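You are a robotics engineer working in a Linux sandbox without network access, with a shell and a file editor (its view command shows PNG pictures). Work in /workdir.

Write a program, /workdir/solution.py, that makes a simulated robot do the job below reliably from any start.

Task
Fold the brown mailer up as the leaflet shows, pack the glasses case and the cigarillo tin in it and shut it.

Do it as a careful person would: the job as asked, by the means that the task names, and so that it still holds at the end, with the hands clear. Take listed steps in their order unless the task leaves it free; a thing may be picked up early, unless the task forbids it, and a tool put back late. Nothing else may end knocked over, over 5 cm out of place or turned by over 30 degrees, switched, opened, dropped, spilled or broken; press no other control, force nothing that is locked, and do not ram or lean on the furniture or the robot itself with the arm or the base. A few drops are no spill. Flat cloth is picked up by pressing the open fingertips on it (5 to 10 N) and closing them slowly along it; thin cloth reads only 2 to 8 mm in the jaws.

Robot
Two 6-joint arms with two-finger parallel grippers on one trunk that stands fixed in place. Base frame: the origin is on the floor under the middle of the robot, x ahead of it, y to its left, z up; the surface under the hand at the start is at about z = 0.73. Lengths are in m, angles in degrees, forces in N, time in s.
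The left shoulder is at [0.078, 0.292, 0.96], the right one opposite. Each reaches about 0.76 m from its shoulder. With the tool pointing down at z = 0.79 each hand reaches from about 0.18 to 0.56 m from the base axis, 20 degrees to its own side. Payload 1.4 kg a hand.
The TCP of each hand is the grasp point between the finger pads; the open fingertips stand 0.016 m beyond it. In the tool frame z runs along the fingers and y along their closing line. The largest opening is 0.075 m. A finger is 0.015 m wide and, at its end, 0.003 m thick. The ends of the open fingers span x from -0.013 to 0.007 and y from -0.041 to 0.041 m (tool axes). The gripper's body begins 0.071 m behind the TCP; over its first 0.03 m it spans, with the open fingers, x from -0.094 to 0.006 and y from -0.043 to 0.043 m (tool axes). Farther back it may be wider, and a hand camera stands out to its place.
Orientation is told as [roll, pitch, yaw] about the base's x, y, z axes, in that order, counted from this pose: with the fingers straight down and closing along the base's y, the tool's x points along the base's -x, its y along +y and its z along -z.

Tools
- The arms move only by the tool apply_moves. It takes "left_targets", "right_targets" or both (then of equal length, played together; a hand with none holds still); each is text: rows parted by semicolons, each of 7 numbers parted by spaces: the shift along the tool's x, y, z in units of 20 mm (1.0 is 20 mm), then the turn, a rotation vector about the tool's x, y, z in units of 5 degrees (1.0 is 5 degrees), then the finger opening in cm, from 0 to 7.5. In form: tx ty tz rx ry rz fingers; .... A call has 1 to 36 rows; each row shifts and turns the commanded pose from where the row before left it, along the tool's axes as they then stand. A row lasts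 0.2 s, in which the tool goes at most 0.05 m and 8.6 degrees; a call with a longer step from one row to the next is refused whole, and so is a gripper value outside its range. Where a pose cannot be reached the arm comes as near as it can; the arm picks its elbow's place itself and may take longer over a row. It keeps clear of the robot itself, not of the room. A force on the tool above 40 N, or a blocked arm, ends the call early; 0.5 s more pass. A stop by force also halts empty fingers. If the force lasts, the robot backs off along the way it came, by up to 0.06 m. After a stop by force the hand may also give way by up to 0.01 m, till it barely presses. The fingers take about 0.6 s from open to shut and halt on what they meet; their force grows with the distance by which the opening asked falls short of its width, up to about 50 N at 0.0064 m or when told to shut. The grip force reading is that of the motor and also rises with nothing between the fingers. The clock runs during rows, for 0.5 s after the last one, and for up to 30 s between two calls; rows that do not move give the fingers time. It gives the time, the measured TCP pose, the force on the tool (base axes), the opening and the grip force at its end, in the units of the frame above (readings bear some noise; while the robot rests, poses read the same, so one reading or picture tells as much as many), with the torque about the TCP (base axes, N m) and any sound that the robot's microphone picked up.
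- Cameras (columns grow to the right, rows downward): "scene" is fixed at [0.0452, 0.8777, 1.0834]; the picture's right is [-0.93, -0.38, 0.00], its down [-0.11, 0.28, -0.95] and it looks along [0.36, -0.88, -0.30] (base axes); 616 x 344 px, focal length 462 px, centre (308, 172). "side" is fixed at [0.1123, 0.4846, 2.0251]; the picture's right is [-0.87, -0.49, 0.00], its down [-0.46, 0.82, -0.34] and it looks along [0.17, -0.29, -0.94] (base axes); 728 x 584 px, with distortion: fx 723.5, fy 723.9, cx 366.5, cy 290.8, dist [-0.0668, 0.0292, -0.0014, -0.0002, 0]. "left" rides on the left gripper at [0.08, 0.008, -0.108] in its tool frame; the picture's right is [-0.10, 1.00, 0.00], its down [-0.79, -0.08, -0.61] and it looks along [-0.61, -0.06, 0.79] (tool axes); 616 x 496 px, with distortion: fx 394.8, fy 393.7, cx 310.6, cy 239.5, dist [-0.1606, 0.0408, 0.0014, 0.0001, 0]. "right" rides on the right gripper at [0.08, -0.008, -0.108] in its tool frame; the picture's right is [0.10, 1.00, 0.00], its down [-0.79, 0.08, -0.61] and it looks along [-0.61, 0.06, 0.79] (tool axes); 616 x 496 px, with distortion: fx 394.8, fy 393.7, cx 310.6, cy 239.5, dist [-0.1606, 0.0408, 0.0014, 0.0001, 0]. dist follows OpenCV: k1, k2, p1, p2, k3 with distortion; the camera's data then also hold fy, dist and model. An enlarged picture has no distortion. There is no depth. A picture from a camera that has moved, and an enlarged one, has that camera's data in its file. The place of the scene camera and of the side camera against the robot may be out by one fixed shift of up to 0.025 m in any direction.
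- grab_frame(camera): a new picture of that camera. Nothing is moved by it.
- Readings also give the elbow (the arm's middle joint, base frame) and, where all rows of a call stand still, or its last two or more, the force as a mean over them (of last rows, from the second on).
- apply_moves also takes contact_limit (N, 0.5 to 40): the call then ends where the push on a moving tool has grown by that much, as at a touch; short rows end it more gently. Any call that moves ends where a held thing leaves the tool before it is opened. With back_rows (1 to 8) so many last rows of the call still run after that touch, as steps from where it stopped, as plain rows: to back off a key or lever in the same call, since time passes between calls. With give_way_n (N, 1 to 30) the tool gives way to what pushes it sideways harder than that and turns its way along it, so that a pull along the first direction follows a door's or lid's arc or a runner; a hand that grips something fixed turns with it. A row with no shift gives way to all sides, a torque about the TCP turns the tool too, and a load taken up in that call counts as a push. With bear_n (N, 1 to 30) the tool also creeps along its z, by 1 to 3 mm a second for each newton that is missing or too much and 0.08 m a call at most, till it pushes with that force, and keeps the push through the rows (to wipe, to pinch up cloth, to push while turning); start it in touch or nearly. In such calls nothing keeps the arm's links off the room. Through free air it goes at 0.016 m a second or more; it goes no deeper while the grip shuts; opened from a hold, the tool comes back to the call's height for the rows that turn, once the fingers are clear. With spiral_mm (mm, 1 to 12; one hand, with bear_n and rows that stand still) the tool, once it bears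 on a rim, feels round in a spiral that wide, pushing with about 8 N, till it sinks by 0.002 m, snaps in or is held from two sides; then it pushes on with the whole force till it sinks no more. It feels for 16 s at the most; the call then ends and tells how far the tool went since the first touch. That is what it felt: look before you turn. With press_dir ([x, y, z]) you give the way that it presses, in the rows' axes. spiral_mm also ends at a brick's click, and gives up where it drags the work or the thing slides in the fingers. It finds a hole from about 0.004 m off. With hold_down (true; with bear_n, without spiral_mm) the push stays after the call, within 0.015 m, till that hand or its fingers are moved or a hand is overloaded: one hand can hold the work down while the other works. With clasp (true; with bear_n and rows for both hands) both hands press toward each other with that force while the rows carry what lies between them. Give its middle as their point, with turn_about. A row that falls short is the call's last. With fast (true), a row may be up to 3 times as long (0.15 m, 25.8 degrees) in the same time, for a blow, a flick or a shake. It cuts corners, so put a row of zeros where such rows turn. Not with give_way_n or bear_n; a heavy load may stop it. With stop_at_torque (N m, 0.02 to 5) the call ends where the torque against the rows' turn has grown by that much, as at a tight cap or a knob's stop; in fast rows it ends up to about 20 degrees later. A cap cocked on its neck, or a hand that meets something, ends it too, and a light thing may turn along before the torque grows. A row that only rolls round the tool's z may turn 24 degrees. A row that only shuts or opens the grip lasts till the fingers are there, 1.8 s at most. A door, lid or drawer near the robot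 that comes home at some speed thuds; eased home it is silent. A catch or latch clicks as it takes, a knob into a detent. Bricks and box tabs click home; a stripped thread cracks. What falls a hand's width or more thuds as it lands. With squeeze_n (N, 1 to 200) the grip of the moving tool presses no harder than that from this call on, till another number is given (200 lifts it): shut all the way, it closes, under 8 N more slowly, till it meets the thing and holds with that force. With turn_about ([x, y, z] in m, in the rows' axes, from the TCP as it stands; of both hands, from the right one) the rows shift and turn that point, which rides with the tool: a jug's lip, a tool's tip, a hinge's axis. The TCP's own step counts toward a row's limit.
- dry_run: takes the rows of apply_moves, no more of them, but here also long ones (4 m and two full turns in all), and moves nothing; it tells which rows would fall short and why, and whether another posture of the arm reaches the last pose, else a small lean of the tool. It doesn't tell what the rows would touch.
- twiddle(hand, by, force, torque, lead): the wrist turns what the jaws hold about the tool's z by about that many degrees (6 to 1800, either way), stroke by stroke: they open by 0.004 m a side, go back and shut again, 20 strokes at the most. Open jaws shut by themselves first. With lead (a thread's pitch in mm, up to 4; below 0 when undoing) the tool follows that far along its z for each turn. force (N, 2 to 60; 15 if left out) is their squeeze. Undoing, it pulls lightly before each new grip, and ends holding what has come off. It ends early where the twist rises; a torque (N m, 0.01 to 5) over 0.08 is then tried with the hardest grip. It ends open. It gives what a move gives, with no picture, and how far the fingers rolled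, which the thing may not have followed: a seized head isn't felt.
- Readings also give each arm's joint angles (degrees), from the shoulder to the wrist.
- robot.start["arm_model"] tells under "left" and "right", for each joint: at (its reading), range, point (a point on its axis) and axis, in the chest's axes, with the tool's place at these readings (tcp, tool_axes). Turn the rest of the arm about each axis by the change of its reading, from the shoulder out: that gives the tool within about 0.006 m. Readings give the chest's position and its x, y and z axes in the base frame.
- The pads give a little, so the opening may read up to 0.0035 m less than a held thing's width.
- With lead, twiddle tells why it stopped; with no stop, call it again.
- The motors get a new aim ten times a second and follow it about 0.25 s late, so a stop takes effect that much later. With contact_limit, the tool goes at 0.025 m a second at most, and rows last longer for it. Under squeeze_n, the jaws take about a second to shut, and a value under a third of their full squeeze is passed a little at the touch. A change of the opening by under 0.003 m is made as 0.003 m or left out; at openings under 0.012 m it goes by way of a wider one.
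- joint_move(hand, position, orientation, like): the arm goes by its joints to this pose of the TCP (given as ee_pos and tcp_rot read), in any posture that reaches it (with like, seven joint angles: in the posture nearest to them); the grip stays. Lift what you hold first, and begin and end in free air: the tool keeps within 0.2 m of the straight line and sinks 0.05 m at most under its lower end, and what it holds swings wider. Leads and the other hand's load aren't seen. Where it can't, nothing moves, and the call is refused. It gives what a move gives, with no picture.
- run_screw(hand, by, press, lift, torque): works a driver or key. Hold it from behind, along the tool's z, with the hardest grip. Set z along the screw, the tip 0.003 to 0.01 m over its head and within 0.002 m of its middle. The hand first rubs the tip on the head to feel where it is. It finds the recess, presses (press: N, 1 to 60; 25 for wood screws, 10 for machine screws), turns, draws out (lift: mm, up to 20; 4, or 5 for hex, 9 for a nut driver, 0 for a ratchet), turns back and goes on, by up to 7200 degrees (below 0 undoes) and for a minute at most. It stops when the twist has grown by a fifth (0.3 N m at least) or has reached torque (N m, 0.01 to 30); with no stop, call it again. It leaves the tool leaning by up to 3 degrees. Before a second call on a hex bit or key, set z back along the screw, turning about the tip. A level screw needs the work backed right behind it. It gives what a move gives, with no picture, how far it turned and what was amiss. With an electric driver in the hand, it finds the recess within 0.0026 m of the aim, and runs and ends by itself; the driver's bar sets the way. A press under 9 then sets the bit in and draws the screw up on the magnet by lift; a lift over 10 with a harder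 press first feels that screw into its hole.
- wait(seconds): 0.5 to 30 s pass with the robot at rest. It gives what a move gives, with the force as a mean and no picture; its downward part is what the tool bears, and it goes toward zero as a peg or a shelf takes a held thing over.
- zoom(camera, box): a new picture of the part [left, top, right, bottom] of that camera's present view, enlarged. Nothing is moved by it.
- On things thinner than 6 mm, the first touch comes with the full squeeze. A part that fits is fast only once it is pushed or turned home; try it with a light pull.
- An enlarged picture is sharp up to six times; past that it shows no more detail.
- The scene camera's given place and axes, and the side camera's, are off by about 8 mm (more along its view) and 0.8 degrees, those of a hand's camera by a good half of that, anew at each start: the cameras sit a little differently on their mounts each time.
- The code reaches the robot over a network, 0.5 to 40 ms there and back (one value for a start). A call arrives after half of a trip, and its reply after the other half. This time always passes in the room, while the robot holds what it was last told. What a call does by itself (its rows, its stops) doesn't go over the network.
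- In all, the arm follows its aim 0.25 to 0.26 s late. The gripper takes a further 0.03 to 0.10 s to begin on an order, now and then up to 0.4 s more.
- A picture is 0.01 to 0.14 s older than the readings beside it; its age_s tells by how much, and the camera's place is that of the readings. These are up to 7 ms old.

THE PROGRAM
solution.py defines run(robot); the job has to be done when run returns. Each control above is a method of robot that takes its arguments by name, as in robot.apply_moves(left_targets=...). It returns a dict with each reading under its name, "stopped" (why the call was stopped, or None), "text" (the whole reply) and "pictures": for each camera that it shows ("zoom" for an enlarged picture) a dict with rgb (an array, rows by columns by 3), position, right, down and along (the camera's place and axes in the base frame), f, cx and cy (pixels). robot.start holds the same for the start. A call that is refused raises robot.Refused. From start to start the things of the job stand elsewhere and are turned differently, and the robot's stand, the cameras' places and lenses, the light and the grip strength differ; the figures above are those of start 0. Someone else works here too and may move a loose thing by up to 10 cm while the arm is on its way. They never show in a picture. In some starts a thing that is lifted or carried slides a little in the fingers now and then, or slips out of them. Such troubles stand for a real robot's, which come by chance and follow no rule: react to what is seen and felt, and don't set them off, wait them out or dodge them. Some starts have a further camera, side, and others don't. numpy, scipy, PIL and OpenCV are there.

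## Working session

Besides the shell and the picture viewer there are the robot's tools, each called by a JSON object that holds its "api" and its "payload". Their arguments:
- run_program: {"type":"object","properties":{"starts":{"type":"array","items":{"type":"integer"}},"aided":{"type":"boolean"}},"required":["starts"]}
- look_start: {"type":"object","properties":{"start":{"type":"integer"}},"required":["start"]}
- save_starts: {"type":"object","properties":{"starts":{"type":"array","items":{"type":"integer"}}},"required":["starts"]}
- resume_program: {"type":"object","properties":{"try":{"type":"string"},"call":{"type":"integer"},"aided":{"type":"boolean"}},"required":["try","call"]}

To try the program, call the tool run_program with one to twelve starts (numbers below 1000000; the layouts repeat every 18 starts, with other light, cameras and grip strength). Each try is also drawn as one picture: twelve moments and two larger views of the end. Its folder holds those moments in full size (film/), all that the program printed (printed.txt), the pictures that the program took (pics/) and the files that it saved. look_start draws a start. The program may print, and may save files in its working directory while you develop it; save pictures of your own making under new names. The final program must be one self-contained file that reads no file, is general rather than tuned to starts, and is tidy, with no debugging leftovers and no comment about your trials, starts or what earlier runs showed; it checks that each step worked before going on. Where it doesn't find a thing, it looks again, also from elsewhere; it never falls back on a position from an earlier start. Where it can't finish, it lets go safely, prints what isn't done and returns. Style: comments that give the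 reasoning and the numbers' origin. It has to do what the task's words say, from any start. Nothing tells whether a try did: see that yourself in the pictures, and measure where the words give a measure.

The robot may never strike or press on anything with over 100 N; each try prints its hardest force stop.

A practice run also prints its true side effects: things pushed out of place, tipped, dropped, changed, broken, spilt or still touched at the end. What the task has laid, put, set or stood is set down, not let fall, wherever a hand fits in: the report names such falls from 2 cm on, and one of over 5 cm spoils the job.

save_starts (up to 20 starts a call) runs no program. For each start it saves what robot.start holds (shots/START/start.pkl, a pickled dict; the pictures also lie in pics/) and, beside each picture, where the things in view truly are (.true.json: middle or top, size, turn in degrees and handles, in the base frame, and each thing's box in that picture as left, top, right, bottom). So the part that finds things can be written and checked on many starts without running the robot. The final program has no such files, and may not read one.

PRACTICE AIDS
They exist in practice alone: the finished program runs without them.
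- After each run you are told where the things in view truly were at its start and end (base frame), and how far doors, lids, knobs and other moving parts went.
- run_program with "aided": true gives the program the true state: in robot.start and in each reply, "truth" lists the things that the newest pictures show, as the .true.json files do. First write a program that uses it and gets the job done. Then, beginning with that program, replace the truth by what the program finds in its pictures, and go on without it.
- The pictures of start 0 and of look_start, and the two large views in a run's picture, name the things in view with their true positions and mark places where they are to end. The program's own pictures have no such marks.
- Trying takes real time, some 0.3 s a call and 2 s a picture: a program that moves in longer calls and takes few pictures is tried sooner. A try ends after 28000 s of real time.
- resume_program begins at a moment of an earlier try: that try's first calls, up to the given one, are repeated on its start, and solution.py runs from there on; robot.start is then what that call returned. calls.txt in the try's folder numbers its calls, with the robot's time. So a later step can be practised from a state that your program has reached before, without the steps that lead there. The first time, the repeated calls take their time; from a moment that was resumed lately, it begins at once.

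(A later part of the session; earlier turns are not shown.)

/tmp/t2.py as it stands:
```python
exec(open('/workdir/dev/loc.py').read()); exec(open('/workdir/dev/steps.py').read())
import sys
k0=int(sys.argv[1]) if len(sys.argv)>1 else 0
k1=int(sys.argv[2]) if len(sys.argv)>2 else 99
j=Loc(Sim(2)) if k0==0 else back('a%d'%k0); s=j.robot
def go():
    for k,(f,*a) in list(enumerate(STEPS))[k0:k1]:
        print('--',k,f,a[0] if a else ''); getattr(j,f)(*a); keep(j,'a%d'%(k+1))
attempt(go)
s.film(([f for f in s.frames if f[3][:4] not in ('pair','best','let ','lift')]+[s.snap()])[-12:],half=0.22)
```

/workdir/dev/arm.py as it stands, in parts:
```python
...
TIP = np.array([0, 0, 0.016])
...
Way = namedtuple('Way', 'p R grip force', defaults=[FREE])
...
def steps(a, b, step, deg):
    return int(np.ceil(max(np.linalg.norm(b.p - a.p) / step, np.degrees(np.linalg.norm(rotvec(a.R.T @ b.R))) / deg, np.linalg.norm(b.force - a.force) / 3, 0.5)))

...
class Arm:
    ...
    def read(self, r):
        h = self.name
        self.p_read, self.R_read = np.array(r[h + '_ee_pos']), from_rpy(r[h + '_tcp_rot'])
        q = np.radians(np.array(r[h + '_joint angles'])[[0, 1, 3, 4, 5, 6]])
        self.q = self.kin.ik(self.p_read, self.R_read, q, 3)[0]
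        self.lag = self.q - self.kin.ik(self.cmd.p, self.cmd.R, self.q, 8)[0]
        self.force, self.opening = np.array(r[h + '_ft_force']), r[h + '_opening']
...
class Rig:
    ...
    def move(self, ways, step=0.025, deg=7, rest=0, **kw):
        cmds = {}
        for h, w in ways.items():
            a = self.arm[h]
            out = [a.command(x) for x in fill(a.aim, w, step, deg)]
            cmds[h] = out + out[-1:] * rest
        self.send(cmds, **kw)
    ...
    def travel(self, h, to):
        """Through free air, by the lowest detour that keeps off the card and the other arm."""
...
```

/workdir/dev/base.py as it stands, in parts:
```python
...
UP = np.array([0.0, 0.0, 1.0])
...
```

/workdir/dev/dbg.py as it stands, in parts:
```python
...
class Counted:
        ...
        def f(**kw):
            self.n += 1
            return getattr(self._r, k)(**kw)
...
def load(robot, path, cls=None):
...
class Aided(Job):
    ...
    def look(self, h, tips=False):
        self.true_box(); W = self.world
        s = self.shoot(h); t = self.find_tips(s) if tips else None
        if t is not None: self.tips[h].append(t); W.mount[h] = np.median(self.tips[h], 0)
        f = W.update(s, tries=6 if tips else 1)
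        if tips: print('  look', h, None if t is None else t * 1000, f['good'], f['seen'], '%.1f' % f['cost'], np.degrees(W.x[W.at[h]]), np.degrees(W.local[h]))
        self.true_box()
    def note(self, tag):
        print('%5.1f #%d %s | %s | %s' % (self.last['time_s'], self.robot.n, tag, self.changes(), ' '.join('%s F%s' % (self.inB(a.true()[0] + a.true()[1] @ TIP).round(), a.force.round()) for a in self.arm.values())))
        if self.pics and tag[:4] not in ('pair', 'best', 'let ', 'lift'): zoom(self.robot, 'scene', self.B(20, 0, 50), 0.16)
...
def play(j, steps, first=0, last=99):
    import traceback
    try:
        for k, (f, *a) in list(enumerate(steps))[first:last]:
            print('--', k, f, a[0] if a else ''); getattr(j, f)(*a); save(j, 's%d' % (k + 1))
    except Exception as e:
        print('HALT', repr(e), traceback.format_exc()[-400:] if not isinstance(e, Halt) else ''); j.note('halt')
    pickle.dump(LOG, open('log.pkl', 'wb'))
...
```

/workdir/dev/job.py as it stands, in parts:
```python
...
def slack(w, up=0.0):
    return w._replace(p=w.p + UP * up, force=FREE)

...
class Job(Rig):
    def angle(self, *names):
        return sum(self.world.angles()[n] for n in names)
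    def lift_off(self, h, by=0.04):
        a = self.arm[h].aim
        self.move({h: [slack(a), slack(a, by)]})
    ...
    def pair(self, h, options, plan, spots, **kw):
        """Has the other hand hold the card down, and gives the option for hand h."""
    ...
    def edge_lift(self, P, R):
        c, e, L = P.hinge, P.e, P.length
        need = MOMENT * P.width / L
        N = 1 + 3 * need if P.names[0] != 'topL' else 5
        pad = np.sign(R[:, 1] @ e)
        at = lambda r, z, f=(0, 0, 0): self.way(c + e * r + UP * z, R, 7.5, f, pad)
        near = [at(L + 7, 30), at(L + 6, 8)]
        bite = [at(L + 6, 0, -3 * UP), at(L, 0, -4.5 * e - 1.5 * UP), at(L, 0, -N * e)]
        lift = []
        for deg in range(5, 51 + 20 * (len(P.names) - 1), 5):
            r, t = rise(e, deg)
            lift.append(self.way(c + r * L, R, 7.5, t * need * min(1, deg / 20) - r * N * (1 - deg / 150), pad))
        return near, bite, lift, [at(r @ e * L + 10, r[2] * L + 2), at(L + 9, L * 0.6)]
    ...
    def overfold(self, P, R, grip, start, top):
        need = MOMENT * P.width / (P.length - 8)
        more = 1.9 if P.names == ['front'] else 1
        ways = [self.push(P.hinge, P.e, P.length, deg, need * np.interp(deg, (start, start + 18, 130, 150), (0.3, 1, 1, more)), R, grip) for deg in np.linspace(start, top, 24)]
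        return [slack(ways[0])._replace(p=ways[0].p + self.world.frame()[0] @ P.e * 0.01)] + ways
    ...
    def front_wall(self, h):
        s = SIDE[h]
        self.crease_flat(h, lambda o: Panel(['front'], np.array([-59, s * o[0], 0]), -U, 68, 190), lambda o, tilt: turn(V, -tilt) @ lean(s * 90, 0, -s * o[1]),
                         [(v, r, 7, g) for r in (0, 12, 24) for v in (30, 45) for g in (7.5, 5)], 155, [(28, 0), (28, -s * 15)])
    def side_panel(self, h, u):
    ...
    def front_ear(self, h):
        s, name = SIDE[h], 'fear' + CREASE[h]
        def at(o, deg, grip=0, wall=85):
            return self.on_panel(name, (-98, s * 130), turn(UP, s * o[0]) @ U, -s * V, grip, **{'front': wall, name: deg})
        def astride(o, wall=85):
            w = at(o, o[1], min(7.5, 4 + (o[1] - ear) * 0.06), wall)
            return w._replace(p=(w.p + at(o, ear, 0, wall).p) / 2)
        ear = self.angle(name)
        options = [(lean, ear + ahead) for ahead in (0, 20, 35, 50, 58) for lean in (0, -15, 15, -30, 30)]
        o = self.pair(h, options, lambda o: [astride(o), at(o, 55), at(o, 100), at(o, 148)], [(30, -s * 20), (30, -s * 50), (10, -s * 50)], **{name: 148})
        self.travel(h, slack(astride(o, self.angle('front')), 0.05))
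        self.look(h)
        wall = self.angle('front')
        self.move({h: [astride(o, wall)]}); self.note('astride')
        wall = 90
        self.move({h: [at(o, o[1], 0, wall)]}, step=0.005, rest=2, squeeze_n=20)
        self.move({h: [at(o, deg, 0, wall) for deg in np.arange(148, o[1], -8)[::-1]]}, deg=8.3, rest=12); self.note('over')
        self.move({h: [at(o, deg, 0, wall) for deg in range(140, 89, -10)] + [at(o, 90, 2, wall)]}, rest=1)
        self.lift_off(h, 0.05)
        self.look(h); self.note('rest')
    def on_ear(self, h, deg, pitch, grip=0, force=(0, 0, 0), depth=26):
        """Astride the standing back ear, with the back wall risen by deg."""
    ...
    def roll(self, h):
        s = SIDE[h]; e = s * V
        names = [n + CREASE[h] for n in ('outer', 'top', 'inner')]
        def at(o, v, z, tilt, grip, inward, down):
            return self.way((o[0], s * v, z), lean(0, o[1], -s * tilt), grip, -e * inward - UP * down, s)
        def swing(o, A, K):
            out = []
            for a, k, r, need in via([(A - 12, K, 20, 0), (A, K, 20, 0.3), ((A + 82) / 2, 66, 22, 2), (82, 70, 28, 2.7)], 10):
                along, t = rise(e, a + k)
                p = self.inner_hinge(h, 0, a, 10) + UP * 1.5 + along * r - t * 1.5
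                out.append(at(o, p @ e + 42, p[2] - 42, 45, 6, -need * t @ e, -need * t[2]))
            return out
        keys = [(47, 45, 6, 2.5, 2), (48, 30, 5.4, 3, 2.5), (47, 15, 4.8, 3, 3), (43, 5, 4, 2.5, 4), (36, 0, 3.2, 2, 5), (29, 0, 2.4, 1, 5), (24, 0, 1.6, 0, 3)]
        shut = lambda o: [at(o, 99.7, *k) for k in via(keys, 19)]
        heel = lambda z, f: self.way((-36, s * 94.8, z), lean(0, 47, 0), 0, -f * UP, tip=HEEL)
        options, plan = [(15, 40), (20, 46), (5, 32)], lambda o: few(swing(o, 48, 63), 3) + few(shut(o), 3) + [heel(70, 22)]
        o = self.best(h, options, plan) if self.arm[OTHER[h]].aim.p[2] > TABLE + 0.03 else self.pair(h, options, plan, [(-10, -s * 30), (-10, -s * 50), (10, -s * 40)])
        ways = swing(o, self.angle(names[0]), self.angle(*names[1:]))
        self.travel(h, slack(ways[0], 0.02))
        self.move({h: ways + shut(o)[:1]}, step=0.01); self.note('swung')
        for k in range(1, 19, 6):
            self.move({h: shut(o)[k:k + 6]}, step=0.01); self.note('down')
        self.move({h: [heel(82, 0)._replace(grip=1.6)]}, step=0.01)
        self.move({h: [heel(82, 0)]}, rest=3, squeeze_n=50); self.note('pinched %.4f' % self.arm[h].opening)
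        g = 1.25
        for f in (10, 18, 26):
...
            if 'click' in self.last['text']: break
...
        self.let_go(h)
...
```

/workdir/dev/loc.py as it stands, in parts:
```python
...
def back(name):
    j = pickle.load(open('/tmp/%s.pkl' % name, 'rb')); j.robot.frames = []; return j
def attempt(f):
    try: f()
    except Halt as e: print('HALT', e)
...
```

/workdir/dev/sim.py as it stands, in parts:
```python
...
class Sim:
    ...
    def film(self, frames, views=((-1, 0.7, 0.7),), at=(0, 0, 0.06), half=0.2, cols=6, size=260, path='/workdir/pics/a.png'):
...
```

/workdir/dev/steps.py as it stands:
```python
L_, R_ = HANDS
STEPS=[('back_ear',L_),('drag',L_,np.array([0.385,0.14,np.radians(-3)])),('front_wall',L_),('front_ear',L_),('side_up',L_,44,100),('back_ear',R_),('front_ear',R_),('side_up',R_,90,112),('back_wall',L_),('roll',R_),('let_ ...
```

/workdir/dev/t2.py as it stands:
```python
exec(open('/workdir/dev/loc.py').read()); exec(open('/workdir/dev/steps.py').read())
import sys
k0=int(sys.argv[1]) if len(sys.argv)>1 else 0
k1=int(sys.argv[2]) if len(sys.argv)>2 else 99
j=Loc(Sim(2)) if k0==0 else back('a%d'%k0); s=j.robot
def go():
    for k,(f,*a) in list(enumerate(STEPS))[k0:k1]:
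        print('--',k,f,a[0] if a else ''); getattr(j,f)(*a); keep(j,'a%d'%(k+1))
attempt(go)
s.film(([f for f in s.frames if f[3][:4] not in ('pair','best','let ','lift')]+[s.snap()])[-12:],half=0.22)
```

{"api": "resume_program", "payload": {"try": "030_start2", "call": 50, "aided": true}}

```text
start 2: the program ran to its end; ended at 312 s after 161 calls; force stops 0; side effects: parcel left back ear is still touched; parcel right inner is still touched; picture: runs/037_start2/film.png
truly, at the start (base frame, m): brown mailer middle [0.346, 0.14, 0.731], turned -106.0 degrees; glasses case middle [0.405, -0.208, 0.748], turned -117.0 degrees; brown mailer inside top [0.35, 0.138, 0.733], turned -106.0 degrees; cigarillo tin middle [0.483, -0.248, 0.747], turned -117.0 degrees; brown mailer left outer wall middle [0.383, 0.267, 0.731], turned to -0.0 degrees (shut 90.0, open 0.0); brown mailer front wall middle [0.257, 0.165, 0.731], turned to 0.0 degrees (shut 90.0, open 0.0); brown mailer left front ear middle [0.291, 0.281, 0.731], turned to -0.0 degrees (shut 90.0, open 0.0); brown mailer back wall middle [0.435, 0.114, 0.731], turned to -0.0 degrees (shut 90.0, open 0.0); brown mailer left wall top middle [0.393, 0.303, 0.731], turned to 0.0 degrees (shut 90.0, open 0.0); brown mailer left back ear middle [0.468, 0.231, 0.731], turned to 0.0 degrees (shut 90.0, open 0.0); brown mailer left inner wall middle [0.403, 0.338, 0.731], turned to 0.0 degrees (shut 90.0, open 0.0); brown mailer right outer wall middle [0.309, 0.012, 0.731], turned to -0.0 degrees (shut 90.0, open 0.0); brown mailer right front ear middle [0.224, 0.048, 0.731], turned to -0.0 degrees (shut 90.0, open 0.0); brown mailer right back ear middle [0.4, -0.002, 0.731], turned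 to 0.0 degrees (shut 90.0, open 0.0); brown mailer lid middle [0.523, 0.088, 0.731], turned to -0.0 degrees (shut 90.0, open 0.0); brown mailer left lid wing middle [0.554, 0.196, 0.731], turned to 0.0 degrees (shut 90.0, open 0.0)
truly, at the end (base frame, m): brown mailer middle [0.377, 0.146, 0.731], turned -92.0 degrees; glasses case middle [0.405, -0.208, 0.748], turned -117.0 degrees; brown mailer inside top [0.381, 0.146, 0.733], turned -92.0 degrees; cigarillo tin middle [0.483, -0.248, 0.747], turned -117.0 degrees; brown mailer left back ear middle [0.416, 0.239, 0.766], turned to 90.0 degrees (shut 90.0, open 0.0); brown mailer right wall top middle [0.372, 0.036, 0.801], turned to 40.6 degrees (shut 90.0, open 0.0); brown mailer right inner wall middle [0.374, 0.07, 0.795], turned to 76.7 degrees (shut 90.0, open 0.0); brown mailer right front ear middle [0.336, 0.051, 0.767], turned to 87.3 degrees (shut 90.0, open 0.0); brown mailer left outer wall middle [0.383, 0.276, 0.744], turned to 20.8 degrees (shut 90.0, open 0.0); brown mailer right outer wall middle [0.373, 0.041, 0.765], turned to 78.4 degrees (shut 90.0, open 0.0); brown mailer left front ear middle [0.344, 0.246, 0.767], turned to 82.0 degrees (shut 90.0, open 0.0); brown mailer left wall top middle [0.384, 0.309, 0.759], turned to 42.7 degrees (shut 90.0, open 0.0); brown mailer right back ear middle [0.408, 0.049, 0.766], turned to 89.5 degrees (shut 90.0, open 0.0); brown mailer left inner wall middle [0.385, 0.323, 0.793], turned to 5.4 degrees (shut 90.0, open 0.0); brown mailer left lid wing middle [0.451, 0.255, 0.857], turned to 0.0 degrees (shut 90.0, open 0.0); brown mailer back wall middle [0.438, 0.143, 0.766], turned to 86.1 degrees (shut 90.0, open 0.0)
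truly, parts that move: brown mailer left outer wall turns from 90 (shut) to 0 (open) degrees: -0 at the start, -0 to 45.4 on the way, 20.8 at the end; brown mailer front wall turns from 90 (shut) to 0 (open) degrees: 0 at the start, 0 to 148.5 on the way, 81.8 at the end; brown mailer left front ear turns from 90 (shut) to 0 (open) degrees: -0 at the start, -33 to 148 on the way, 82 at the end; brown mailer back wall turns from 90 (shut) to 0 (open) degrees: -0 at the start, -0.5 to 89.4 on the way, 86.1 at the end; brown mailer left wall top turns from 90 (shut) to 0 (open) degrees: 0 at the start, 0 to 81.5 on the way, 42.7 at the end; brown mailer left back ear turns from 90 (shut) to 0 (open) degrees: 0 at the start, 0 to 153.3 on the way, 90 at the end; brown mailer left inner wall turns from 90 (shut) to 0 (open) degrees: 0 at the start, 0 to 18 on the way, 5.4 at the end; brown mailer right outer wall turns from 90 (shut) to 0 (open) degrees: -0 at the start, -0 to 90.4 on the way, 78.4 at the end
 #165 up | bearL=90 back=59 box 380 142 -3 t0 | [51. 94. 40.] F[ 3. -0. -1.] [-13. -10.   7.] F[-2. -3. 23.]
262.4 #168 rest | bearL=87 back=20 box 380 142 -3 t0 | [76. 92. 42.] F[-2.  0.  0.] [-13. -10.   7.] F[-3. -3. 24.]
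262.4 #169 best 0.025 -12 |  box 380 142 -3 t0 | [76. 92. 42.] F[-2.  0.  0.] [-13. -10.   7.] F[-3. -3. 24.]
264.1 #170 astride | lid=-2 box 380 142 -3 t0 | [87. 95. 30.] F[-4. -0. -0.] [-13. -10.   7.] F[-3. -3. 24.]
270.0 #173 up | bearL=90 back=80 box 379 143 -3 t0 | [36. 93. 33.] F[-1.  1.  7.] [-13.  -9.   7.] F[-3. -3. 22.]
272.4 #176 rest | bearL=87 back=30 box 379 143 -3 t0 | [62. 92. 44.] F[-2. -0.  1.] [-12. -10.   7.] F[-2. -4. 24.]
272.4 #177 best 0.028 -12 |  box 379 143 -3 t0 | [62. 92. 44.] F[-2. -0.  1.] [-12. -10.   7.] F[-2. -4. 24.]
274.4 #178 astride |  box 379 143 -3 t0 | [71. 95. 36.] F[-2. -0.  0.] [-12. -10.   7.] F[-3. -3. 24.]
280.3 #181 up | bearL=90 back=89 box 379 143 -3 t0 | [33. 93. 30.] F[2. 0. 5.] [-13. -10.   7.] F[-3. -2. 23.]
284.2 #185 held | back=87 box 379 143 -3 t0 | [34. 94. 31.] F[ 1. -0.  5.] [ -4.  -8. 112.] F[-1.  0. -0.]
SAVED s9 at call 186
-- 9 roll right
284.2 #186 best 0.040 (15, 40) |  box 379 143 -3 t0 | [34. 94. 31.] F[ 1. -0.  5.] [ -4.  -8. 112.] F[-1.  0. -0.]
291.6 #188 swung | topR=8 innerR=71 outerR=90 fearR=90 box 379 143 -3 t0 | [34. 95. 32.] F[ 1. -1.  5.] [ 13. -80.  64.] F[-2. -4.  2.]
293.3 #190 down | innerR=106 topR=14 box 378 145 -3 t0 | [34. 96. 32.] F[-1. -1.  8.] [ 13. -75.  50.] F[-2. -5.  3.]
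295.1 #192 down | innerR=130 topR=19 box 378 145 -3 t0 | [34. 97. 32.] F[ 0. -2.  7.] [ 15. -79.  36.] F[-1. -5.  6.]
298.4 #195 down | innerR=122 topR=50 box 378 146 -3 t0 | [34. 95. 32.] F[ 3. -0.  3.] [ 16. -87.  27.] F[-1.  1.  4.]
301.0 #198 pinched 0.0086 | topR=57 box 378 146 -3 t0 | [33. 95. 32.] F[ 2. -1.  5.] [ 18. -91.  23.] F[-2.  1.  7.]
302.7 #200 pressed 0.0129  | innerR=118 box 379 145 -2 t0 | [33. 96. 32.] F[3. 0. 4.] [ 23. -88.  25.] F[-6.  0. 20.]
304.3 #202 pressed 0.0129  | innerR=111 topR=65 box 379 145 -2 t0 | [33. 96. 32.] F[ 4. -0.  4.] [ 22. -88.  24.] F[-6. -0. 28.]
305.8 #204 pressed 0.0125  | innerR=107 topR=69 box 378 145 -2 t0 | [32. 96. 32.] F[3. 1. 4.] [ 20. -91.  18.] F[-5. -0. 32.]
307.4 #206 pinched  | innerR=110 box 378 146 -2 t0 | [32. 96. 32.] F[4. 0. 4.] [ 20. -92.  18.] F[-7. -4. 33.]
311.8 #210 free | topR=41 innerR=77 fearR=87 outerR=78 box 377 146 -2 t0 | [35. 92. 32.] F[1. 2. 5.] [-25. -95.  72.] F[1. 3. 1.]
SAVED s10 at call 211
```

```bash
cd /workdir && cut -c1-150 runs/037_start2/printed.txt | grep -v -E 'best|pair|SAVED' | head -36; grep SAVED runs/037_start2/printed.txt | tr '\n' ';'
```

```text
-- 2 front_wall left
 90.8 #60 lifted | front=42 box 380 142 -4 t0 | [-71.  26.  54.] F[-8.  1. -0.] [ 26. -16.   3.] F[ 4. -1. 22.]
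 92.5 #62 let go | front=16 box 380 142 -4 t0 | [-103.   26.   46.] F[ 2.  0. -1.] [ 27. -16.   3.] F[ 0. -1. 22.]
104.6 #65 over | front=148 fearL=-33 fearR=-33 box 380 142 -4 t0 | [16. 25. 38.] F[-4.  2. 11.] [ 27. -17.   3.] F[ 1. -2. 23.]
107.4 #68 rest | front=84 fearL=-14 fearR=-14 box 380 142 -4 t0 | [-39.  23. 103.] F[ 0. -1. -0.] [ 28. -15.   5.] F[-1. -3. 22.]
-- 3 front_ear left
110.5 #72 astride |  box 380 142 -4 t0 | [-80. 133.  36.] F[-0.  0.  2.] [ 28. -15.   5.] F[-2. -3. 22.]
119.4 #75 over | fearL=148 front=90 box 380 142 -4 t0 | [-39.  59.  42.] F[ 2. -1. -1.] [ 28. -15.   5.] F[-2. -3. 23.]
124.3 #79 rest | fearL=82 front=84 box 380 142 -4 t0 | [-14.  95.  91.] F[-0.  0. -2.] [ 28. -15.   5.] F[-1. -2. 22.]
-- 4 side_up left
141.0 #92 lifted | innerL=18 topL=51 box 380 142 -4 t0 | [ -1. 160.  71.] F[3. 3. 2.] [ 15. -30.   5.] F[ 1. -4. 23.]
143.1 #94 let go | innerL=3 topL=21 box 380 142 -4 t0 | [ -7. 205.  44.] F[-2. -1.  0.] [ 14. -32.   4.] F[ 0. -2. 22.]
153.2 #97 over | innerL=15 topL=82 outerL=45 box 380 142 -4 t0 | [-7. 90. 88.] F[1. 1. 2.] [ 15. -31.   5.] F[-1. -2. 21.]
156.3 #100 rest | innerL=6 topL=43 outerL=21 box 380 142 -4 t0 | [ -5. 158. 138.] F[-0. -1. -1.] [ 14. -31.   5.] F[-1. -3. 22.]
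-- 5 back_ear right
173.3 #114 lifted | bearR=44 box 380 142 -4 t0 | [27. 18.  4.] F[-1.  3. 22.] [ 90. -96.  45.] F[-5. -7.  3.]
174.9 #116 let go | bearR=18 box 380 142 -4 t0 | [27. 18.  4.] F[ 2.  2. 21.] [  87. -123.   33.] F[ 4.  3. -1.]
184.7 #119 over | bearR=158 box 380 142 -4 t0 | [27. 18.  3.] F[-1.  2. 23.] [ 92. -42.  23.] F[-0. -2.  2.]
187.1 #122 rest | bearR=90 box 380 142 -4 t0 | [27. 18.  3.] F[ 1.  1. 22.] [ 94. -87.  84.] F[ 0.  1. -1.]
-- 6 front_ear right
196.0 #129 astride |  box 380 142 -4 t0 | [31. 16.  4.] F[ 0.  0. 20.] [ -57. -131.   39.] F[ 0. -0.  1.]
204.5 #132 over | fearR=147 front=86 box 380 142 -4 t0 | [31. 16.  4.] F[ 1.  1. 21.] [-37. -53.  39.] F[-0. -0. -1.]
209.3 #136 rest | fearR=81 front=84 box 380 142 -4 t0 | [31. 16.  4.] F[ 1.  1. 21.] [-16. -92.  91.] F[ 0.  0. -2.]
-- 7 side_up right
225.5 #148 lifted | innerR=53 topR=18 box 380 142 -4 t0 | [11. 30.  4.] F[-1.  2. 20.] [  -8. -157.   70.] F[-2. -4.  4.]
227.6 #150 let go | innerR=22 topR=4 box 380 142 -4 t0 | [11. 29.  4.] F[ 0.  1. 21.] [  -8. -212.   43.] F[ 2.  1. -1.]
240.4 #153 over | innerR=110 topR=17 outerR=86 fearR=89 front=82 box 380 142 -4 t0 | [12. 30.  4.] F[ 0.  0. 21.] [ -6. -36.  55.] F[-1.  0.  2.]
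244.2 #156 rest | innerR=58 topR=6 fearR=81 outerR=44 box 380 142 -4 t0 | [11. 30.  3.] F[ 0. -0. 21.] [  -3. -107.  162.] F[-1. -0. -1.]
-- 8 back_wall left
254.0 #162 astride |  box 380 142 -4 t0 | [89. 99. 25.] F[0. 0. 0.] [-13. -10.   7.] F[-2. -3. 23.]
259.8 #165 up | bearL=90 back=59 box 380 142 -3 t0 | [51. 94. 40.] F[ 3. -0. -1.] [-13. -10.   7.] F[-2. -3. 23.]
262.4 #168 rest | bearL=87 back=20 box 380 142 -3 t0 | [76. 92. 42.] F[-2.  0.  0.] [-13. -10.   7.] F[-3. -3. 24.]
264.1 #170 astride | lid=-2 box 380 142 -3 t0 | [87. 95. 30.] F[-4. -0. -0.] [-13. -10.   7.] F[-3. -3. 24.]
270.0 #173 up | bearL=90 back=80 box 379 143 -3 t0 | [36. 93. 33.] F[-1.  1.  7.] [-13.  -9.   7.] F[-3. -3. 22.]
272.4 #176 rest | bearL=87 back=30 box 379 143 -3 t0 | [62. 92. 44.] F[-2. -0.  1.] [-12. -10.   7.] F[-2. -4. 24.]
274.4 #178 astride |  box 379 143 -3 t0 | [71. 95. 36.] F[-2. -0.  0.] [-12. -10.   7.] F[-3. -3. 24.]
SAVED s3 at call 69;SAVED s4 at call 80;SAVED s5 at call 101;SAVED s6 at call 123;SAVED s7 at call 137;SAVED s8 at call 157;SAVED s9 at call 186;SAVED s10 at call 211;
```

```bash
cd /workdir/dev
sed -i "s/N = 1 + 3 \* need if P.names\[0\] != 'topL' else 5/N = 1 + 3 * need if len(P.names) == 1 else 5/" job.py
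python3 - <<'E'
s=open('job.py').read()
s=s.replace("self.move({h: shut(o)[k:k + 6]}, step=0.01); self.note('down')","self.move({h: shut(o)[k:k + 6]}, step=0.01); self.note('down' + ' CLICK' * ('click' in self.last['text']))")
s=s.replace("self.note('pinched %.4f' % self.arm[h].opening)","self.note('pinched %.4f' % self.arm[h].opening + ' CLICK' * ('click' in self.last['text']))")
s=s.replace("        for f in (10, 18, 26):\n","        for f in (10, 18, 26):\n            if 'click' in self.last['text']: break\n")
s=s.replace("            if 'click' in self.last['text']: break\n        self.move({h: [heel(70, f)]}","        self.move({h: [heel(70, f)]}")
open('job.py','w').write(s)
E
cat > e22.py <<'E'
def run(robot):
    j = load(robot, '/workdir/runs/037_start2/s7.pkl')
    play(j, STEPS, 7, 10)
E
./mk.sh base.py vis.py body.py est.py arm.py job.py dbg.py steps.py e22.py; grep -n -A16 'heel(82, 0)._replace' job.py | cut -c1-200
```

```text
253:        self.move({h: [heel(82, 0)._replace(grip=1.6)]}, step=0.01)
254-        self.move({h: [heel(82, 0)]}, rest=3, squeeze_n=50); self.note('pinched %.4f' % self.arm[h].opening + ' CLICK' * ('click' in self.last['text']))
255-        g = 1.25
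256-        for f in (10, 18, 26):
257-            if 'click' in self.last['text']: break
258-            self.move({h: [heel(70, f)._replace(grip=g)]}, step=0.004, rest=2); self.note('pressed %.4f ' % self.arm[h].opening + 'CLICK' * ('click' in self.last['text']))
259-        self.move({h: [heel(70, f)]}, rest=3); self.note('pinched ' + 'CLICK' * ('click' in self.last['text']))
260-        self.let_go(h)
261-    def let_go(self, h, grip=4, by=0.08):
262-        w = slack(self.arm[h].aim)
263-        self.move({h: [w, w._replace(grip=grip)]}, rest=1)
264-        self.move({h: [w._replace(p=w.p - w.R[:, 2] * by, grip=grip)]})
265-        self.look(h); self.note('free')
266-    def carried(self, w, pose):
267-        """The way point w, moved along with the mailer from where that lies to this pose."""
268-        Rb, c = self.world.frame()
269-        D = rotmat(UP * pose[2]) @ Rb.T
```

{"api": "resume_program", "payload": {"try": "037_start2", "call": 137, "aided": true}}

```text
start 2: the program ran to its end; ended at 304 s after 69 calls; force stops 1, the hardest at 46 N; side effects: parcel left back ear is still touched; parcel right side is still touched; parcel right inner is still touched; parcel right roll is still touched; picture: runs/038_start2/film.png
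truly, at the start (base frame, m): brown mailer middle [0.346, 0.14, 0.731], turned -106.0 degrees; glasses case middle [0.405, -0.208, 0.748], turned -117.0 degrees; brown mailer inside top [0.35, 0.138, 0.733], turned -106.0 degrees; cigarillo tin middle [0.483, -0.248, 0.747], turned -117.0 degrees; brown mailer left outer wall middle [0.383, 0.267, 0.731], turned to -0.0 degrees (shut 90.0, open 0.0); brown mailer front wall middle [0.257, 0.165, 0.731], turned to 0.0 degrees (shut 90.0, open 0.0); brown mailer left front ear middle [0.291, 0.281, 0.731], turned to -0.0 degrees (shut 90.0, open 0.0); brown mailer back wall middle [0.435, 0.114, 0.731], turned to -0.0 degrees (shut 90.0, open 0.0); brown mailer left wall top middle [0.393, 0.303, 0.731], turned to 0.0 degrees (shut 90.0, open 0.0); brown mailer left back ear middle [0.468, 0.231, 0.731], turned to 0.0 degrees (shut 90.0, open 0.0); brown mailer left inner wall middle [0.403, 0.338, 0.731], turned to 0.0 degrees (shut 90.0, open 0.0); brown mailer right outer wall middle [0.309, 0.012, 0.731], turned to -0.0 degrees (shut 90.0, open 0.0); brown mailer right front ear middle [0.224, 0.048, 0.731], turned to -0.0 degrees (shut 90.0, open 0.0); brown mailer right back ear middle [0.4, -0.002, 0.731], turned to 0.0 degrees (shut 90.0, open 0.0); brown mailer lid middle [0.523, 0.088, 0.731], turned to -0.0 degrees (shut 90.0, open 0.0); brown mailer left lid wing middle [0.554, 0.196, 0.731], turned to 0.0 degrees (shut 90.0, open 0.0)
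truly, at the end (base frame, m): brown mailer middle [0.38, 0.147, 0.731], turned -92.0 degrees; glasses case middle [0.405, -0.208, 0.748], turned -117.0 degrees; brown mailer inside top [0.384, 0.147, 0.733], turned -92.0 degrees; cigarillo tin middle [0.483, -0.248, 0.747], turned -117.0 degrees; brown mailer right outer wall middle [0.376, 0.049, 0.766], turned to 90.4 degrees (shut 90.0, open 0.0); brown mailer right inner wall middle [0.376, 0.055, 0.768], turned to 111.4 degrees (shut 90.0, open 0.0); brown mailer left back ear middle [0.419, 0.24, 0.766], turned to 89.9 degrees (shut 90.0, open 0.0); brown mailer right back ear middle [0.41, 0.051, 0.766], turned to 90.0 degrees (shut 90.0, open 0.0); brown mailer right wall top middle [0.376, 0.052, 0.801], turned to 68.6 degrees (shut 90.0, open 0.0); brown mailer right front ear middle [0.339, 0.054, 0.767], turned to 90.0 degrees (shut 90.0, open 0.0); brown mailer left outer wall middle [0.386, 0.277, 0.744], turned to 20.8 degrees (shut 90.0, open 0.0); brown mailer left front ear middle [0.347, 0.247, 0.767], turned to 81.9 degrees (shut 90.0, open 0.0); brown mailer left wall top middle [0.387, 0.31, 0.759], turned to 42.7 degrees (shut 90.0, open 0.0); brown mailer left inner wall middle [0.388, 0.324, 0.793], turned to 5.4 degrees (shut 90.0, open 0.0); brown mailer left lid wing middle [0.453, 0.256, 0.857], turned to 0.0 degrees (shut 90.0, open 0.0); brown mailer back wall middle [0.441, 0.144, 0.766], turned to 86.7 degrees (shut 90.0, open 0.0)
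truly, parts that move: brown mailer left outer wall turns from 90 (shut) to 0 (open) degrees: -0 at the start, -0 to 45.4 on the way, 20.8 at the end; brown mailer front wall turns from 90 (shut) to 0 (open) degrees: 0 at the start, 0 to 148.5 on the way, 82.6 at the end; brown mailer left front ear turns from 90 (shut) to 0 (open) degrees: -0 at the start, -33 to 148 on the way, 81.9 at the end; brown mailer back wall turns from 90 (shut) to 0 (open) degrees: -0 at the start, -0.4 to 89.8 on the way, 86.7 at the end; brown mailer left wall top turns from 90 (shut) to 0 (open) degrees: 0 at the start, 0 to 81.5 on the way, 42.7 at the end; brown mailer left back ear turns from 90 (shut) to 0 (open) degrees: 0 at the start, 0 to 90.4 on the way, 89.9 at the end; brown mailer left inner wall turns from 90 (shut) to 0 (open) degrees: 0 at the start, 0 to 18 on the way, 5.4 at the end; brown mailer right outer wall turns from 90 (shut) to 0 (open) degrees: -0 at the start, -0 to 90.4 on the way, 90.4 at the end
arL=90 back=60 box 379 143 -3 t0 | [51. 94. 38.] F[ 3.  0. -3.] [-14.  -9.   7.] F[-2. -4. 24.]
262.4 #168 rest | bearL=87 back=20 box 379 143 -3 t0 | [78. 91. 43.] F[-2. -0.  2.] [-13. -10.   7.] F[-3. -2. 25.]
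262.4 #169 best 0.026 -12 |  box 379 143 -3 t0 | [78. 91. 43.] F[-2. -0.  2.] [-13. -10.   7.] F[-3. -2. 25.]
264.2 #170 astride |  box 379 143 -3 t0 | [86. 95. 29.] F[-3.  0. -1.] [-13. -10.   7.] F[-2. -3. 23.]
270.0 #173 up | bearL=90 back=80 box 379 143 -3 t0 | [37. 93. 33.] F[-1. -0.  7.] [-14.  -9.   7.] F[-2. -3. 23.]
272.4 #176 rest | bearL=87 back=30 box 379 143 -3 t0 | [60. 94. 42.] F[-2.  0.  1.] [-14. -10.   7.] F[-4. -3. 24.]
272.4 #177 best 0.028 -12 |  box 379 143 -3 t0 | [60. 94. 42.] F[-2.  0.  1.] [-14. -10.   7.] F[-4. -3. 24.]
274.2 #178 astride |  box 379 143 -3 t0 | [73. 96. 34.] F[-5.  1.  0.] [-14.  -9.   7.] F[-2. -4. 23.]
280.1 #181 up | bearL=90 back=90 box 379 143 -3 t0 | [32. 93. 31.] F[-2.  1. 10.] [-13.  -9.   7.] F[-2. -2. 23.]
284.0 #185 held | lid=-2 back=87 box 379 143 -3 t0 | [33. 95. 32.] F[-1.  0.  9.] [ -5.  -6. 113.] F[-0. -0. -0.]
SAVED s9 at call 186
-- 9 roll right
284.0 #186 best 0.040 (15, 40) |  box 379 143 -3 t0 | [33. 95. 32.] F[-1.  0.  9.] [ -5.  -6. 113.] F[-0. -0. -0.]
290.8 #188 swung | topR=44 innerR=29 outerR=90 bearR=90 fearR=90 box 379 143 -3 t0 | [33. 95. 32.] F[-1.  0.  8.] [ 12. -79.  66.] F[-2. -4.  3.]
292.5 #190 down | topR=61 innerR=55 box 379 146 -3 t0 | [33. 97. 32.] F[-0. -2.  7.] [ 12. -74.  52.] F[-2. -5.  3.]
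294.2 #192 down | innerR=89 topR=66 box 379 146 -3 t0 | [33. 98. 32.] F[-2. -1. 10.] [ 14. -78.  31.] F[-1. -3.  3.]
296.0 #194 down | innerR=106 bearR=90 topR=69 box 379 146 -3 t0 | [33. 98. 32.] F[ 0. -1.  8.] [ 10. -88.  16.] F[-1.  2.  3.]
298.6 #197 pinched 0.0086 | innerR=111 box 379 147 -3 t0 | [33. 99. 32.] F[-1.  1.  7.] [ 19. -89.  22.] F[-2.  1.  5.]
300.3 #199 pressed 0.0140  | innerR=109 box 380 147 -2 t0 | [33. 99. 32.] F[2. 0. 4.] [ 22. -86.  24.] F[-5. -3. 20.]
301.9 #201 pressed 0.0140  |  box 380 147 -2 t0 | [33. 99. 32.] F[2. 0. 4.] [ 21. -86.  23.] F[-5. -2. 28.]
303.4 #203 pressed 0.0140  |  box 380 147 -2 t0 | [33. 99. 32.] F[ 1. -1.  4.] [ 19. -88.  18.] F[-7. -4. 36.]
HALT Stopped('stopped in row 1 (right hand): the force on the tool passed its limit at 46 N (the readings are from after the stop); the commanded pose is now the measured one') 
304.2 #205 halt | innerR=111 box 380 147 -2 t0 | [32. 98. 32.] F[-1. -1.  4.] [ 22. -89.  23.] F[-1. -4.  8.]
```

```bash
cd /workdir/dev
python3 - <<'E'
s=open('job.py').read()
s=s.replace("more = 1.9 if P.names == ['front'] else 1","more = 2.6 if P.names == ['front'] else 1")
s=s.replace("for g in (7.5, 5)], 155,","for g in (7.5, 5)], 158,")
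a=s.index("        def astride(o, wall=85):"); b=s.index("        self.lift_off(h, 0.05)\n        self.look(h); self.note('rest')\n    def on_ear")
s=s[:a]+'''        def astride(o, deg, wall=85, spare=0):
            """The hand is turned to o[1] already; its nearer pad lies against the end of the ear, which stands at deg."""
            w, reach = at(o, o[1], 0, wall), 54 * np.sin(np.radians(o[1] - deg))
            grip = min(7.5, reach * 0.135 + 0.3 + 4 * spare)
            off = w.R[:, 1] * np.sign(w.R[:, 1] @ (at(o, o[1] - 10, 0, wall).p - w.p))
            return w._replace(p=w.p + off * (max(0, reach + 1.5 + 7 * spare - grip * 5)) / 1000, grip=grip)
        ear = self.angle(name)
        options = [(lean, ear + ahead) for ahead in (0, 20, 35, 50, 62, 72) for lean in (0, -15, 15, -30, 30)]
        o = self.pair(h, options, lambda o: [astride(o, ear, spare=1), at(o, 55), at(o, 100), at(o, 153)], [(30, -s * 20), (30, -s * 50), (10, -s * 50)], **{name: 153})
        self.travel(h, slack(astride(o, ear, self.angle('front'), 1), 0.05))
        self.look(h)
        ear, wall = self.angle(name), self.angle('front')
        self.move({h: [astride(o, ear, wall, 1)]}); self.note('astride')
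        wall = 91
        self.move({h: [astride(o, deg, wall) for deg in np.arange(ear, o[1], 7)] + [at(o, o[1], 0, wall)]}, step=0.01, rest=2, squeeze_n=20)
        self.move({h: [at(o, deg, 0, wall) for deg in np.arange(153, o[1], -8)[::-1]]}, deg=8.3, rest=12); self.note('over')
        self.move({h: [at(o, deg, 0, wall) for deg in range(140, 89, -10)] + [at(o, 90, 2, wall)]}, rest=1)
'''+s[b:]
s=s.replace("for f in (10, 18, 26):","for f in (6, 14):")
open('job.py','w').write(s)
E
python3 t2.py 2 8 2>&1 | cut -c1-170
```

```text
-- 2 front_wall left
 46.4 pair 0.016 (45, 24, 7, 7.5) hold [ 32. -15.   4.] [20. -9. -3.] |  | box 386 141 -3.0 t0 | 
 75.5 over | front=160 fearL=-47 fearR=-51 | box 400 140 -5.7 t0 | base/Rfm0:59.0 front/Lfp0:14.3 fearL/outerL:5.8 fearR/outerR:6.1 fearL/Lfp2:4.2
 78.4 rest | front=91 fearL=-30 fearR=-32 | box 401 140 -5.8 t0 | base/Rfm0:29.5 front/Lfp0:7.6 fearL/Lfp2:2.0
-- 3 front_ear left
 78.4 pair 0.016 (0, np.float64(-9.546862680199784)) hold [ 34. -51.   4.] [ 38. -20. -15.] |  | box 401 140 -5.8 t0 | 
 95.5 over | front=89 fearL=151 | box 404 142 -8.1 t0 | base/Rfm0:39.4 fearL/Lfp0:44.0 fearL/Lfm0:45.2 fearL/Lfm1:14.4 fearL/Lfp1:18.0
100.3 rest | front=91 fearL=85 | box 404 142 -8.0 t0 | base/Rfm0:19.0 fearL/Lfp0:29.1 fearL/Lfm0:28.9
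-- 4 side_up left
100.3 pair 0.016 (-5, 0, 15) hold [ 14. -30.   4.] [20. -9. -3.] |  | box 404 142 -8.0 t0 | 
128.3 over | topL=16 innerL=9 | box 404 142 -7.9 t0 | base/Rfm0:27.9 innerL/Lfm0:0.2 innerL/Lfp0:2.5
131.4 rest |  | box 404 142 -7.9 t0 | base/Rfm0:24.5
-- 5 back_ear right
131.4 pair 0.016 (88, 12, 25, 3) hold [34. 20.  4.] [-20.  -9.   3.] |  | box 404 142 -7.9 t0 | 
158.3 over | bearR=153 | box 404 142 -7.8 t0 | base/Lfp0:18.2 Rfm0/table:0.9 bearR/Rfm0:2.5
160.6 rest | bearR=87 | box 404 142 -7.8 t0 | base/Lfp0:23.7 bearR/Rfm0:1.7
-- 6 front_ear right
160.6 pair 0.013 (15, np.float64(39.54704113107386)) hold [34. 20.  4.] [-20.  -9.   3.] |  | box 404 142 -7.8 t0 | 
178.5 over |  | box 404 142 -7.8 t0 | base/Lfp0:17.9
183.3 rest |  | box 404 142 -7.8 t0 | base/Lfp0:18.0 front/Rfp1:0.1
-- 7 side_up right
183.3 pair 0.016 (-5, 0, 15) hold [14. 30.  4.] [-20.  -9.   3.] |  | box 404 142 -7.8 t0 | 
212.9 over | outerR=6 topR=16 innerR=8 | box 404 143 -7.8 t0 | base/Lfp0:25.6 innerR/Rfp0:0.3 innerR/Rfm0:3.6
216.6 rest |  | box 404 143 -7.8 t0 | base/Lfp0:18.7
```

```bash
cd /workdir/dev && python3 - <<'E'
s=open('job.py').read()
s=s.replace("return w._replace(p=w.p + off * (max(0, reach + 1.5 + 7 * spare - grip * 5)) / 1000, grip=grip)","inward = w.R[:, 0] * max(0, 38 - 54 * np.cos(np.radians(o[1] - deg)))\n            return w._replace(p=w.p + (inward + off * max(0, reach + 1.5 + 7 * spare - grip * 5)) / 1000, grip=grip)")
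s=s.replace("for g in (7.5, 5)], 158,","for g in (7.5, 5)], 157,")
open('job.py','w').write(s)
E
python3 t2.py 6 7 2>&1 | cut -c1-170
cat > e22.py <<'E'
def run(robot):
    j = load(robot, '/workdir/runs/030_start2/s2.pkl')
    play(j, STEPS, 2, 11)
E
./mk.sh base.py vis.py body.py est.py arm.py job.py dbg.py steps.py e22.py
```

```text
-- 6 front_ear right
160.6 pair 0.007 (15, np.float64(39.54704113107386)) hold [34. 20.  4.] [-20.  -9.   3.] |  | box 404 142 -7.8 t0 | 
178.3 over |  | box 404 142 -7.8 t0 | base/Lfp0:18.1 fearR/Rfm0:2.2 fearL/outerL:1.0
183.1 rest |  | box 404 142 -7.8 t0 | base/Lfp0:18.1 front/Rfp1:0.1
```

```bash
cd /workdir/dev && cat > /tmp/t3.py <<'E'
exec(open('/workdir/dev/loc.py').read())
j=back('a6'); s=j.robot; s.every=0.6
t0=s.d.time
attempt(lambda: j.front_ear('right'))
fr=[f for f in s.frames if f[3]=='astride'][0][0]
fs=[f for f in s.frames if fr-0.3<f[0]<fr+4 and f[3]=='']
s.film(fs[:6],views=((-0.001,0,1),(-0.6,-1,0.5)),at=(-0.06,-0.11,0.04),half=0.1)
E
python3 /tmp/t3.py | cut -c1-150
```

```text
160.6 pair 0.007 (15, np.float64(39.54704113107386)) hold [34. 20.  4.] [-20.  -9.   3.] |  | box 404 142 -7.8 t0 | 
178.3 over |  | box 404 142 -7.8 t0 | base/Lfp0:18.1 fearR/Rfm0:2.2 fearL/outerL:1.0
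183.1 rest |  | box 404 142 -7.8 t0 | base/Lfp0:18.1 front/Rfp1:0.1
```

View /workdir/pics/a.png

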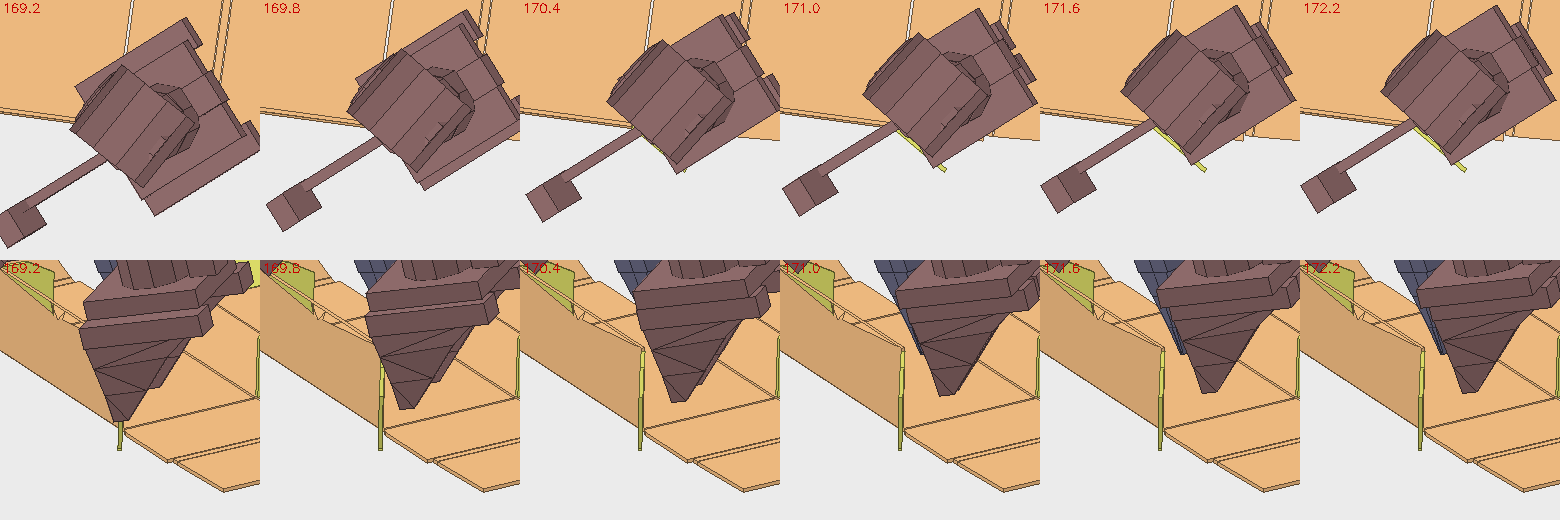

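```bash
cd /workdir/dev && python3 - <<'E'
s=open('job.py').read()
a=s.index("        def astride(o, deg, wall=85, spare=0):"); b=s.index("        ear = self.angle(name)\n        options")
s=s[:a]+'''        def astride(o, deg, wall=85, spare=0, push=0):
            """The hand is turned to o[1] already; its nearer pad lies against the end of the ear, which stands at deg."""
            w, behind = at(o, o[1], 0, wall), np.radians(o[1] - deg)
            grip = min(7.5, 4 + (o[1] - ear) * 0.07)
            off = w.R[:, 1] * np.sign(w.R[:, 1] @ (at(o, o[1] - 10, 0, wall).p - w.p))
            shift = w.R[:, 0] * max(0, 46 - 54 * np.cos(behind)) + off * (54 * np.sin(behind) + 1.5 + spare - grip * 5) - UP * 10
            return Way(w.p + shift / 1000, w.R, grip, np.r_[-off * push, np.cross(w.R @ TIP, -off * push) * 0.5])
'''+s[b:]
s=s.replace("[astride(o, ear, spare=1), at(o, 55)","[astride(o, ear, spare=clear(o)), at(o, 55)")
s=s.replace("astride(o, ear, self.angle('front'), 1)","astride(o, ear, self.angle('front'), clear(o))")
s=s.replace("[astride(o, ear, wall, 1)]","[astride(o, ear, wall, clear(o))]")
s=s.replace("        ear = self.angle(name)\n        options","        ear, clear = self.angle(name), lambda o: np.interp(o[1] - ear, (0, 35), (18, 7))\n        options")
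s=s.replace("self.move({h: [astride(o, deg, wall) for deg in np.arange(ear, o[1], 7)] + [at(o, o[1], 0, wall)]}, step=0.01, rest=2, squeeze_n=20)",
"drawn = [astride(o, deg, wall, 0, 2.5) for deg in np.arange(ear, o[1] - 22, 7)]\n        self.move({h: drawn + [at(o, o[1], self.arm[h].aim.grip, wall), at(o, o[1], 0, wall)]}, step=0.01, rest=2, squeeze_n=20); self.note('gripped')")
open('job.py','w').write(s)
E
python3 t2.py 6 7 2>&1 | cut -c1-170; python3 t2.py 3 4 2>&1 | cut -c1-170; ./mk.sh base.py vis.py body.py est.py arm.py job.py dbg.py steps.py e22.py
```

```text
-- 6 front_ear right
160.6 pair 0.005 (15, np.float64(39.54704113107386)) hold [34. 20.  4.] [-20.  -9.   3.] |  | box 404 142 -7.8 t0 | 
179.1 over | fearR=154 | box 403 143 -8.2 t0 | base/Lfp0:23.1 fearR/Rfp0:24.0 fearR/Rfm0:24.7
183.9 rest | fearR=87 | box 403 143 -8.2 t0 | base/Lfp0:18.1 fearR/Rfp0:24.2 fearR/Rfm0:24.5
-- 3 front_ear left
 78.4 pair 0.016 (0, np.float64(-9.546862680199784)) hold [ 34. -51.   4.] [ 38. -20. -15.] |  | box 401 140 -5.8 t0 | 
 95.3 over | fearL=153 | box 401 141 -5.7 t0 | base/Rfm0:19.3 fearL/Lfp0:14.3 fearL/Lfp1:10.6 fearL/Lfm0:14.6 fearL/Lfm1:10.4
100.1 rest | fearL=87 | box 401 141 -5.6 t0 | base/Rfm0:18.0 fearL/Lfp0:14.2 fearL/Lfp1:8.9 fearL/Lfm0:12.8 fearL/Lfm1:9.9
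```

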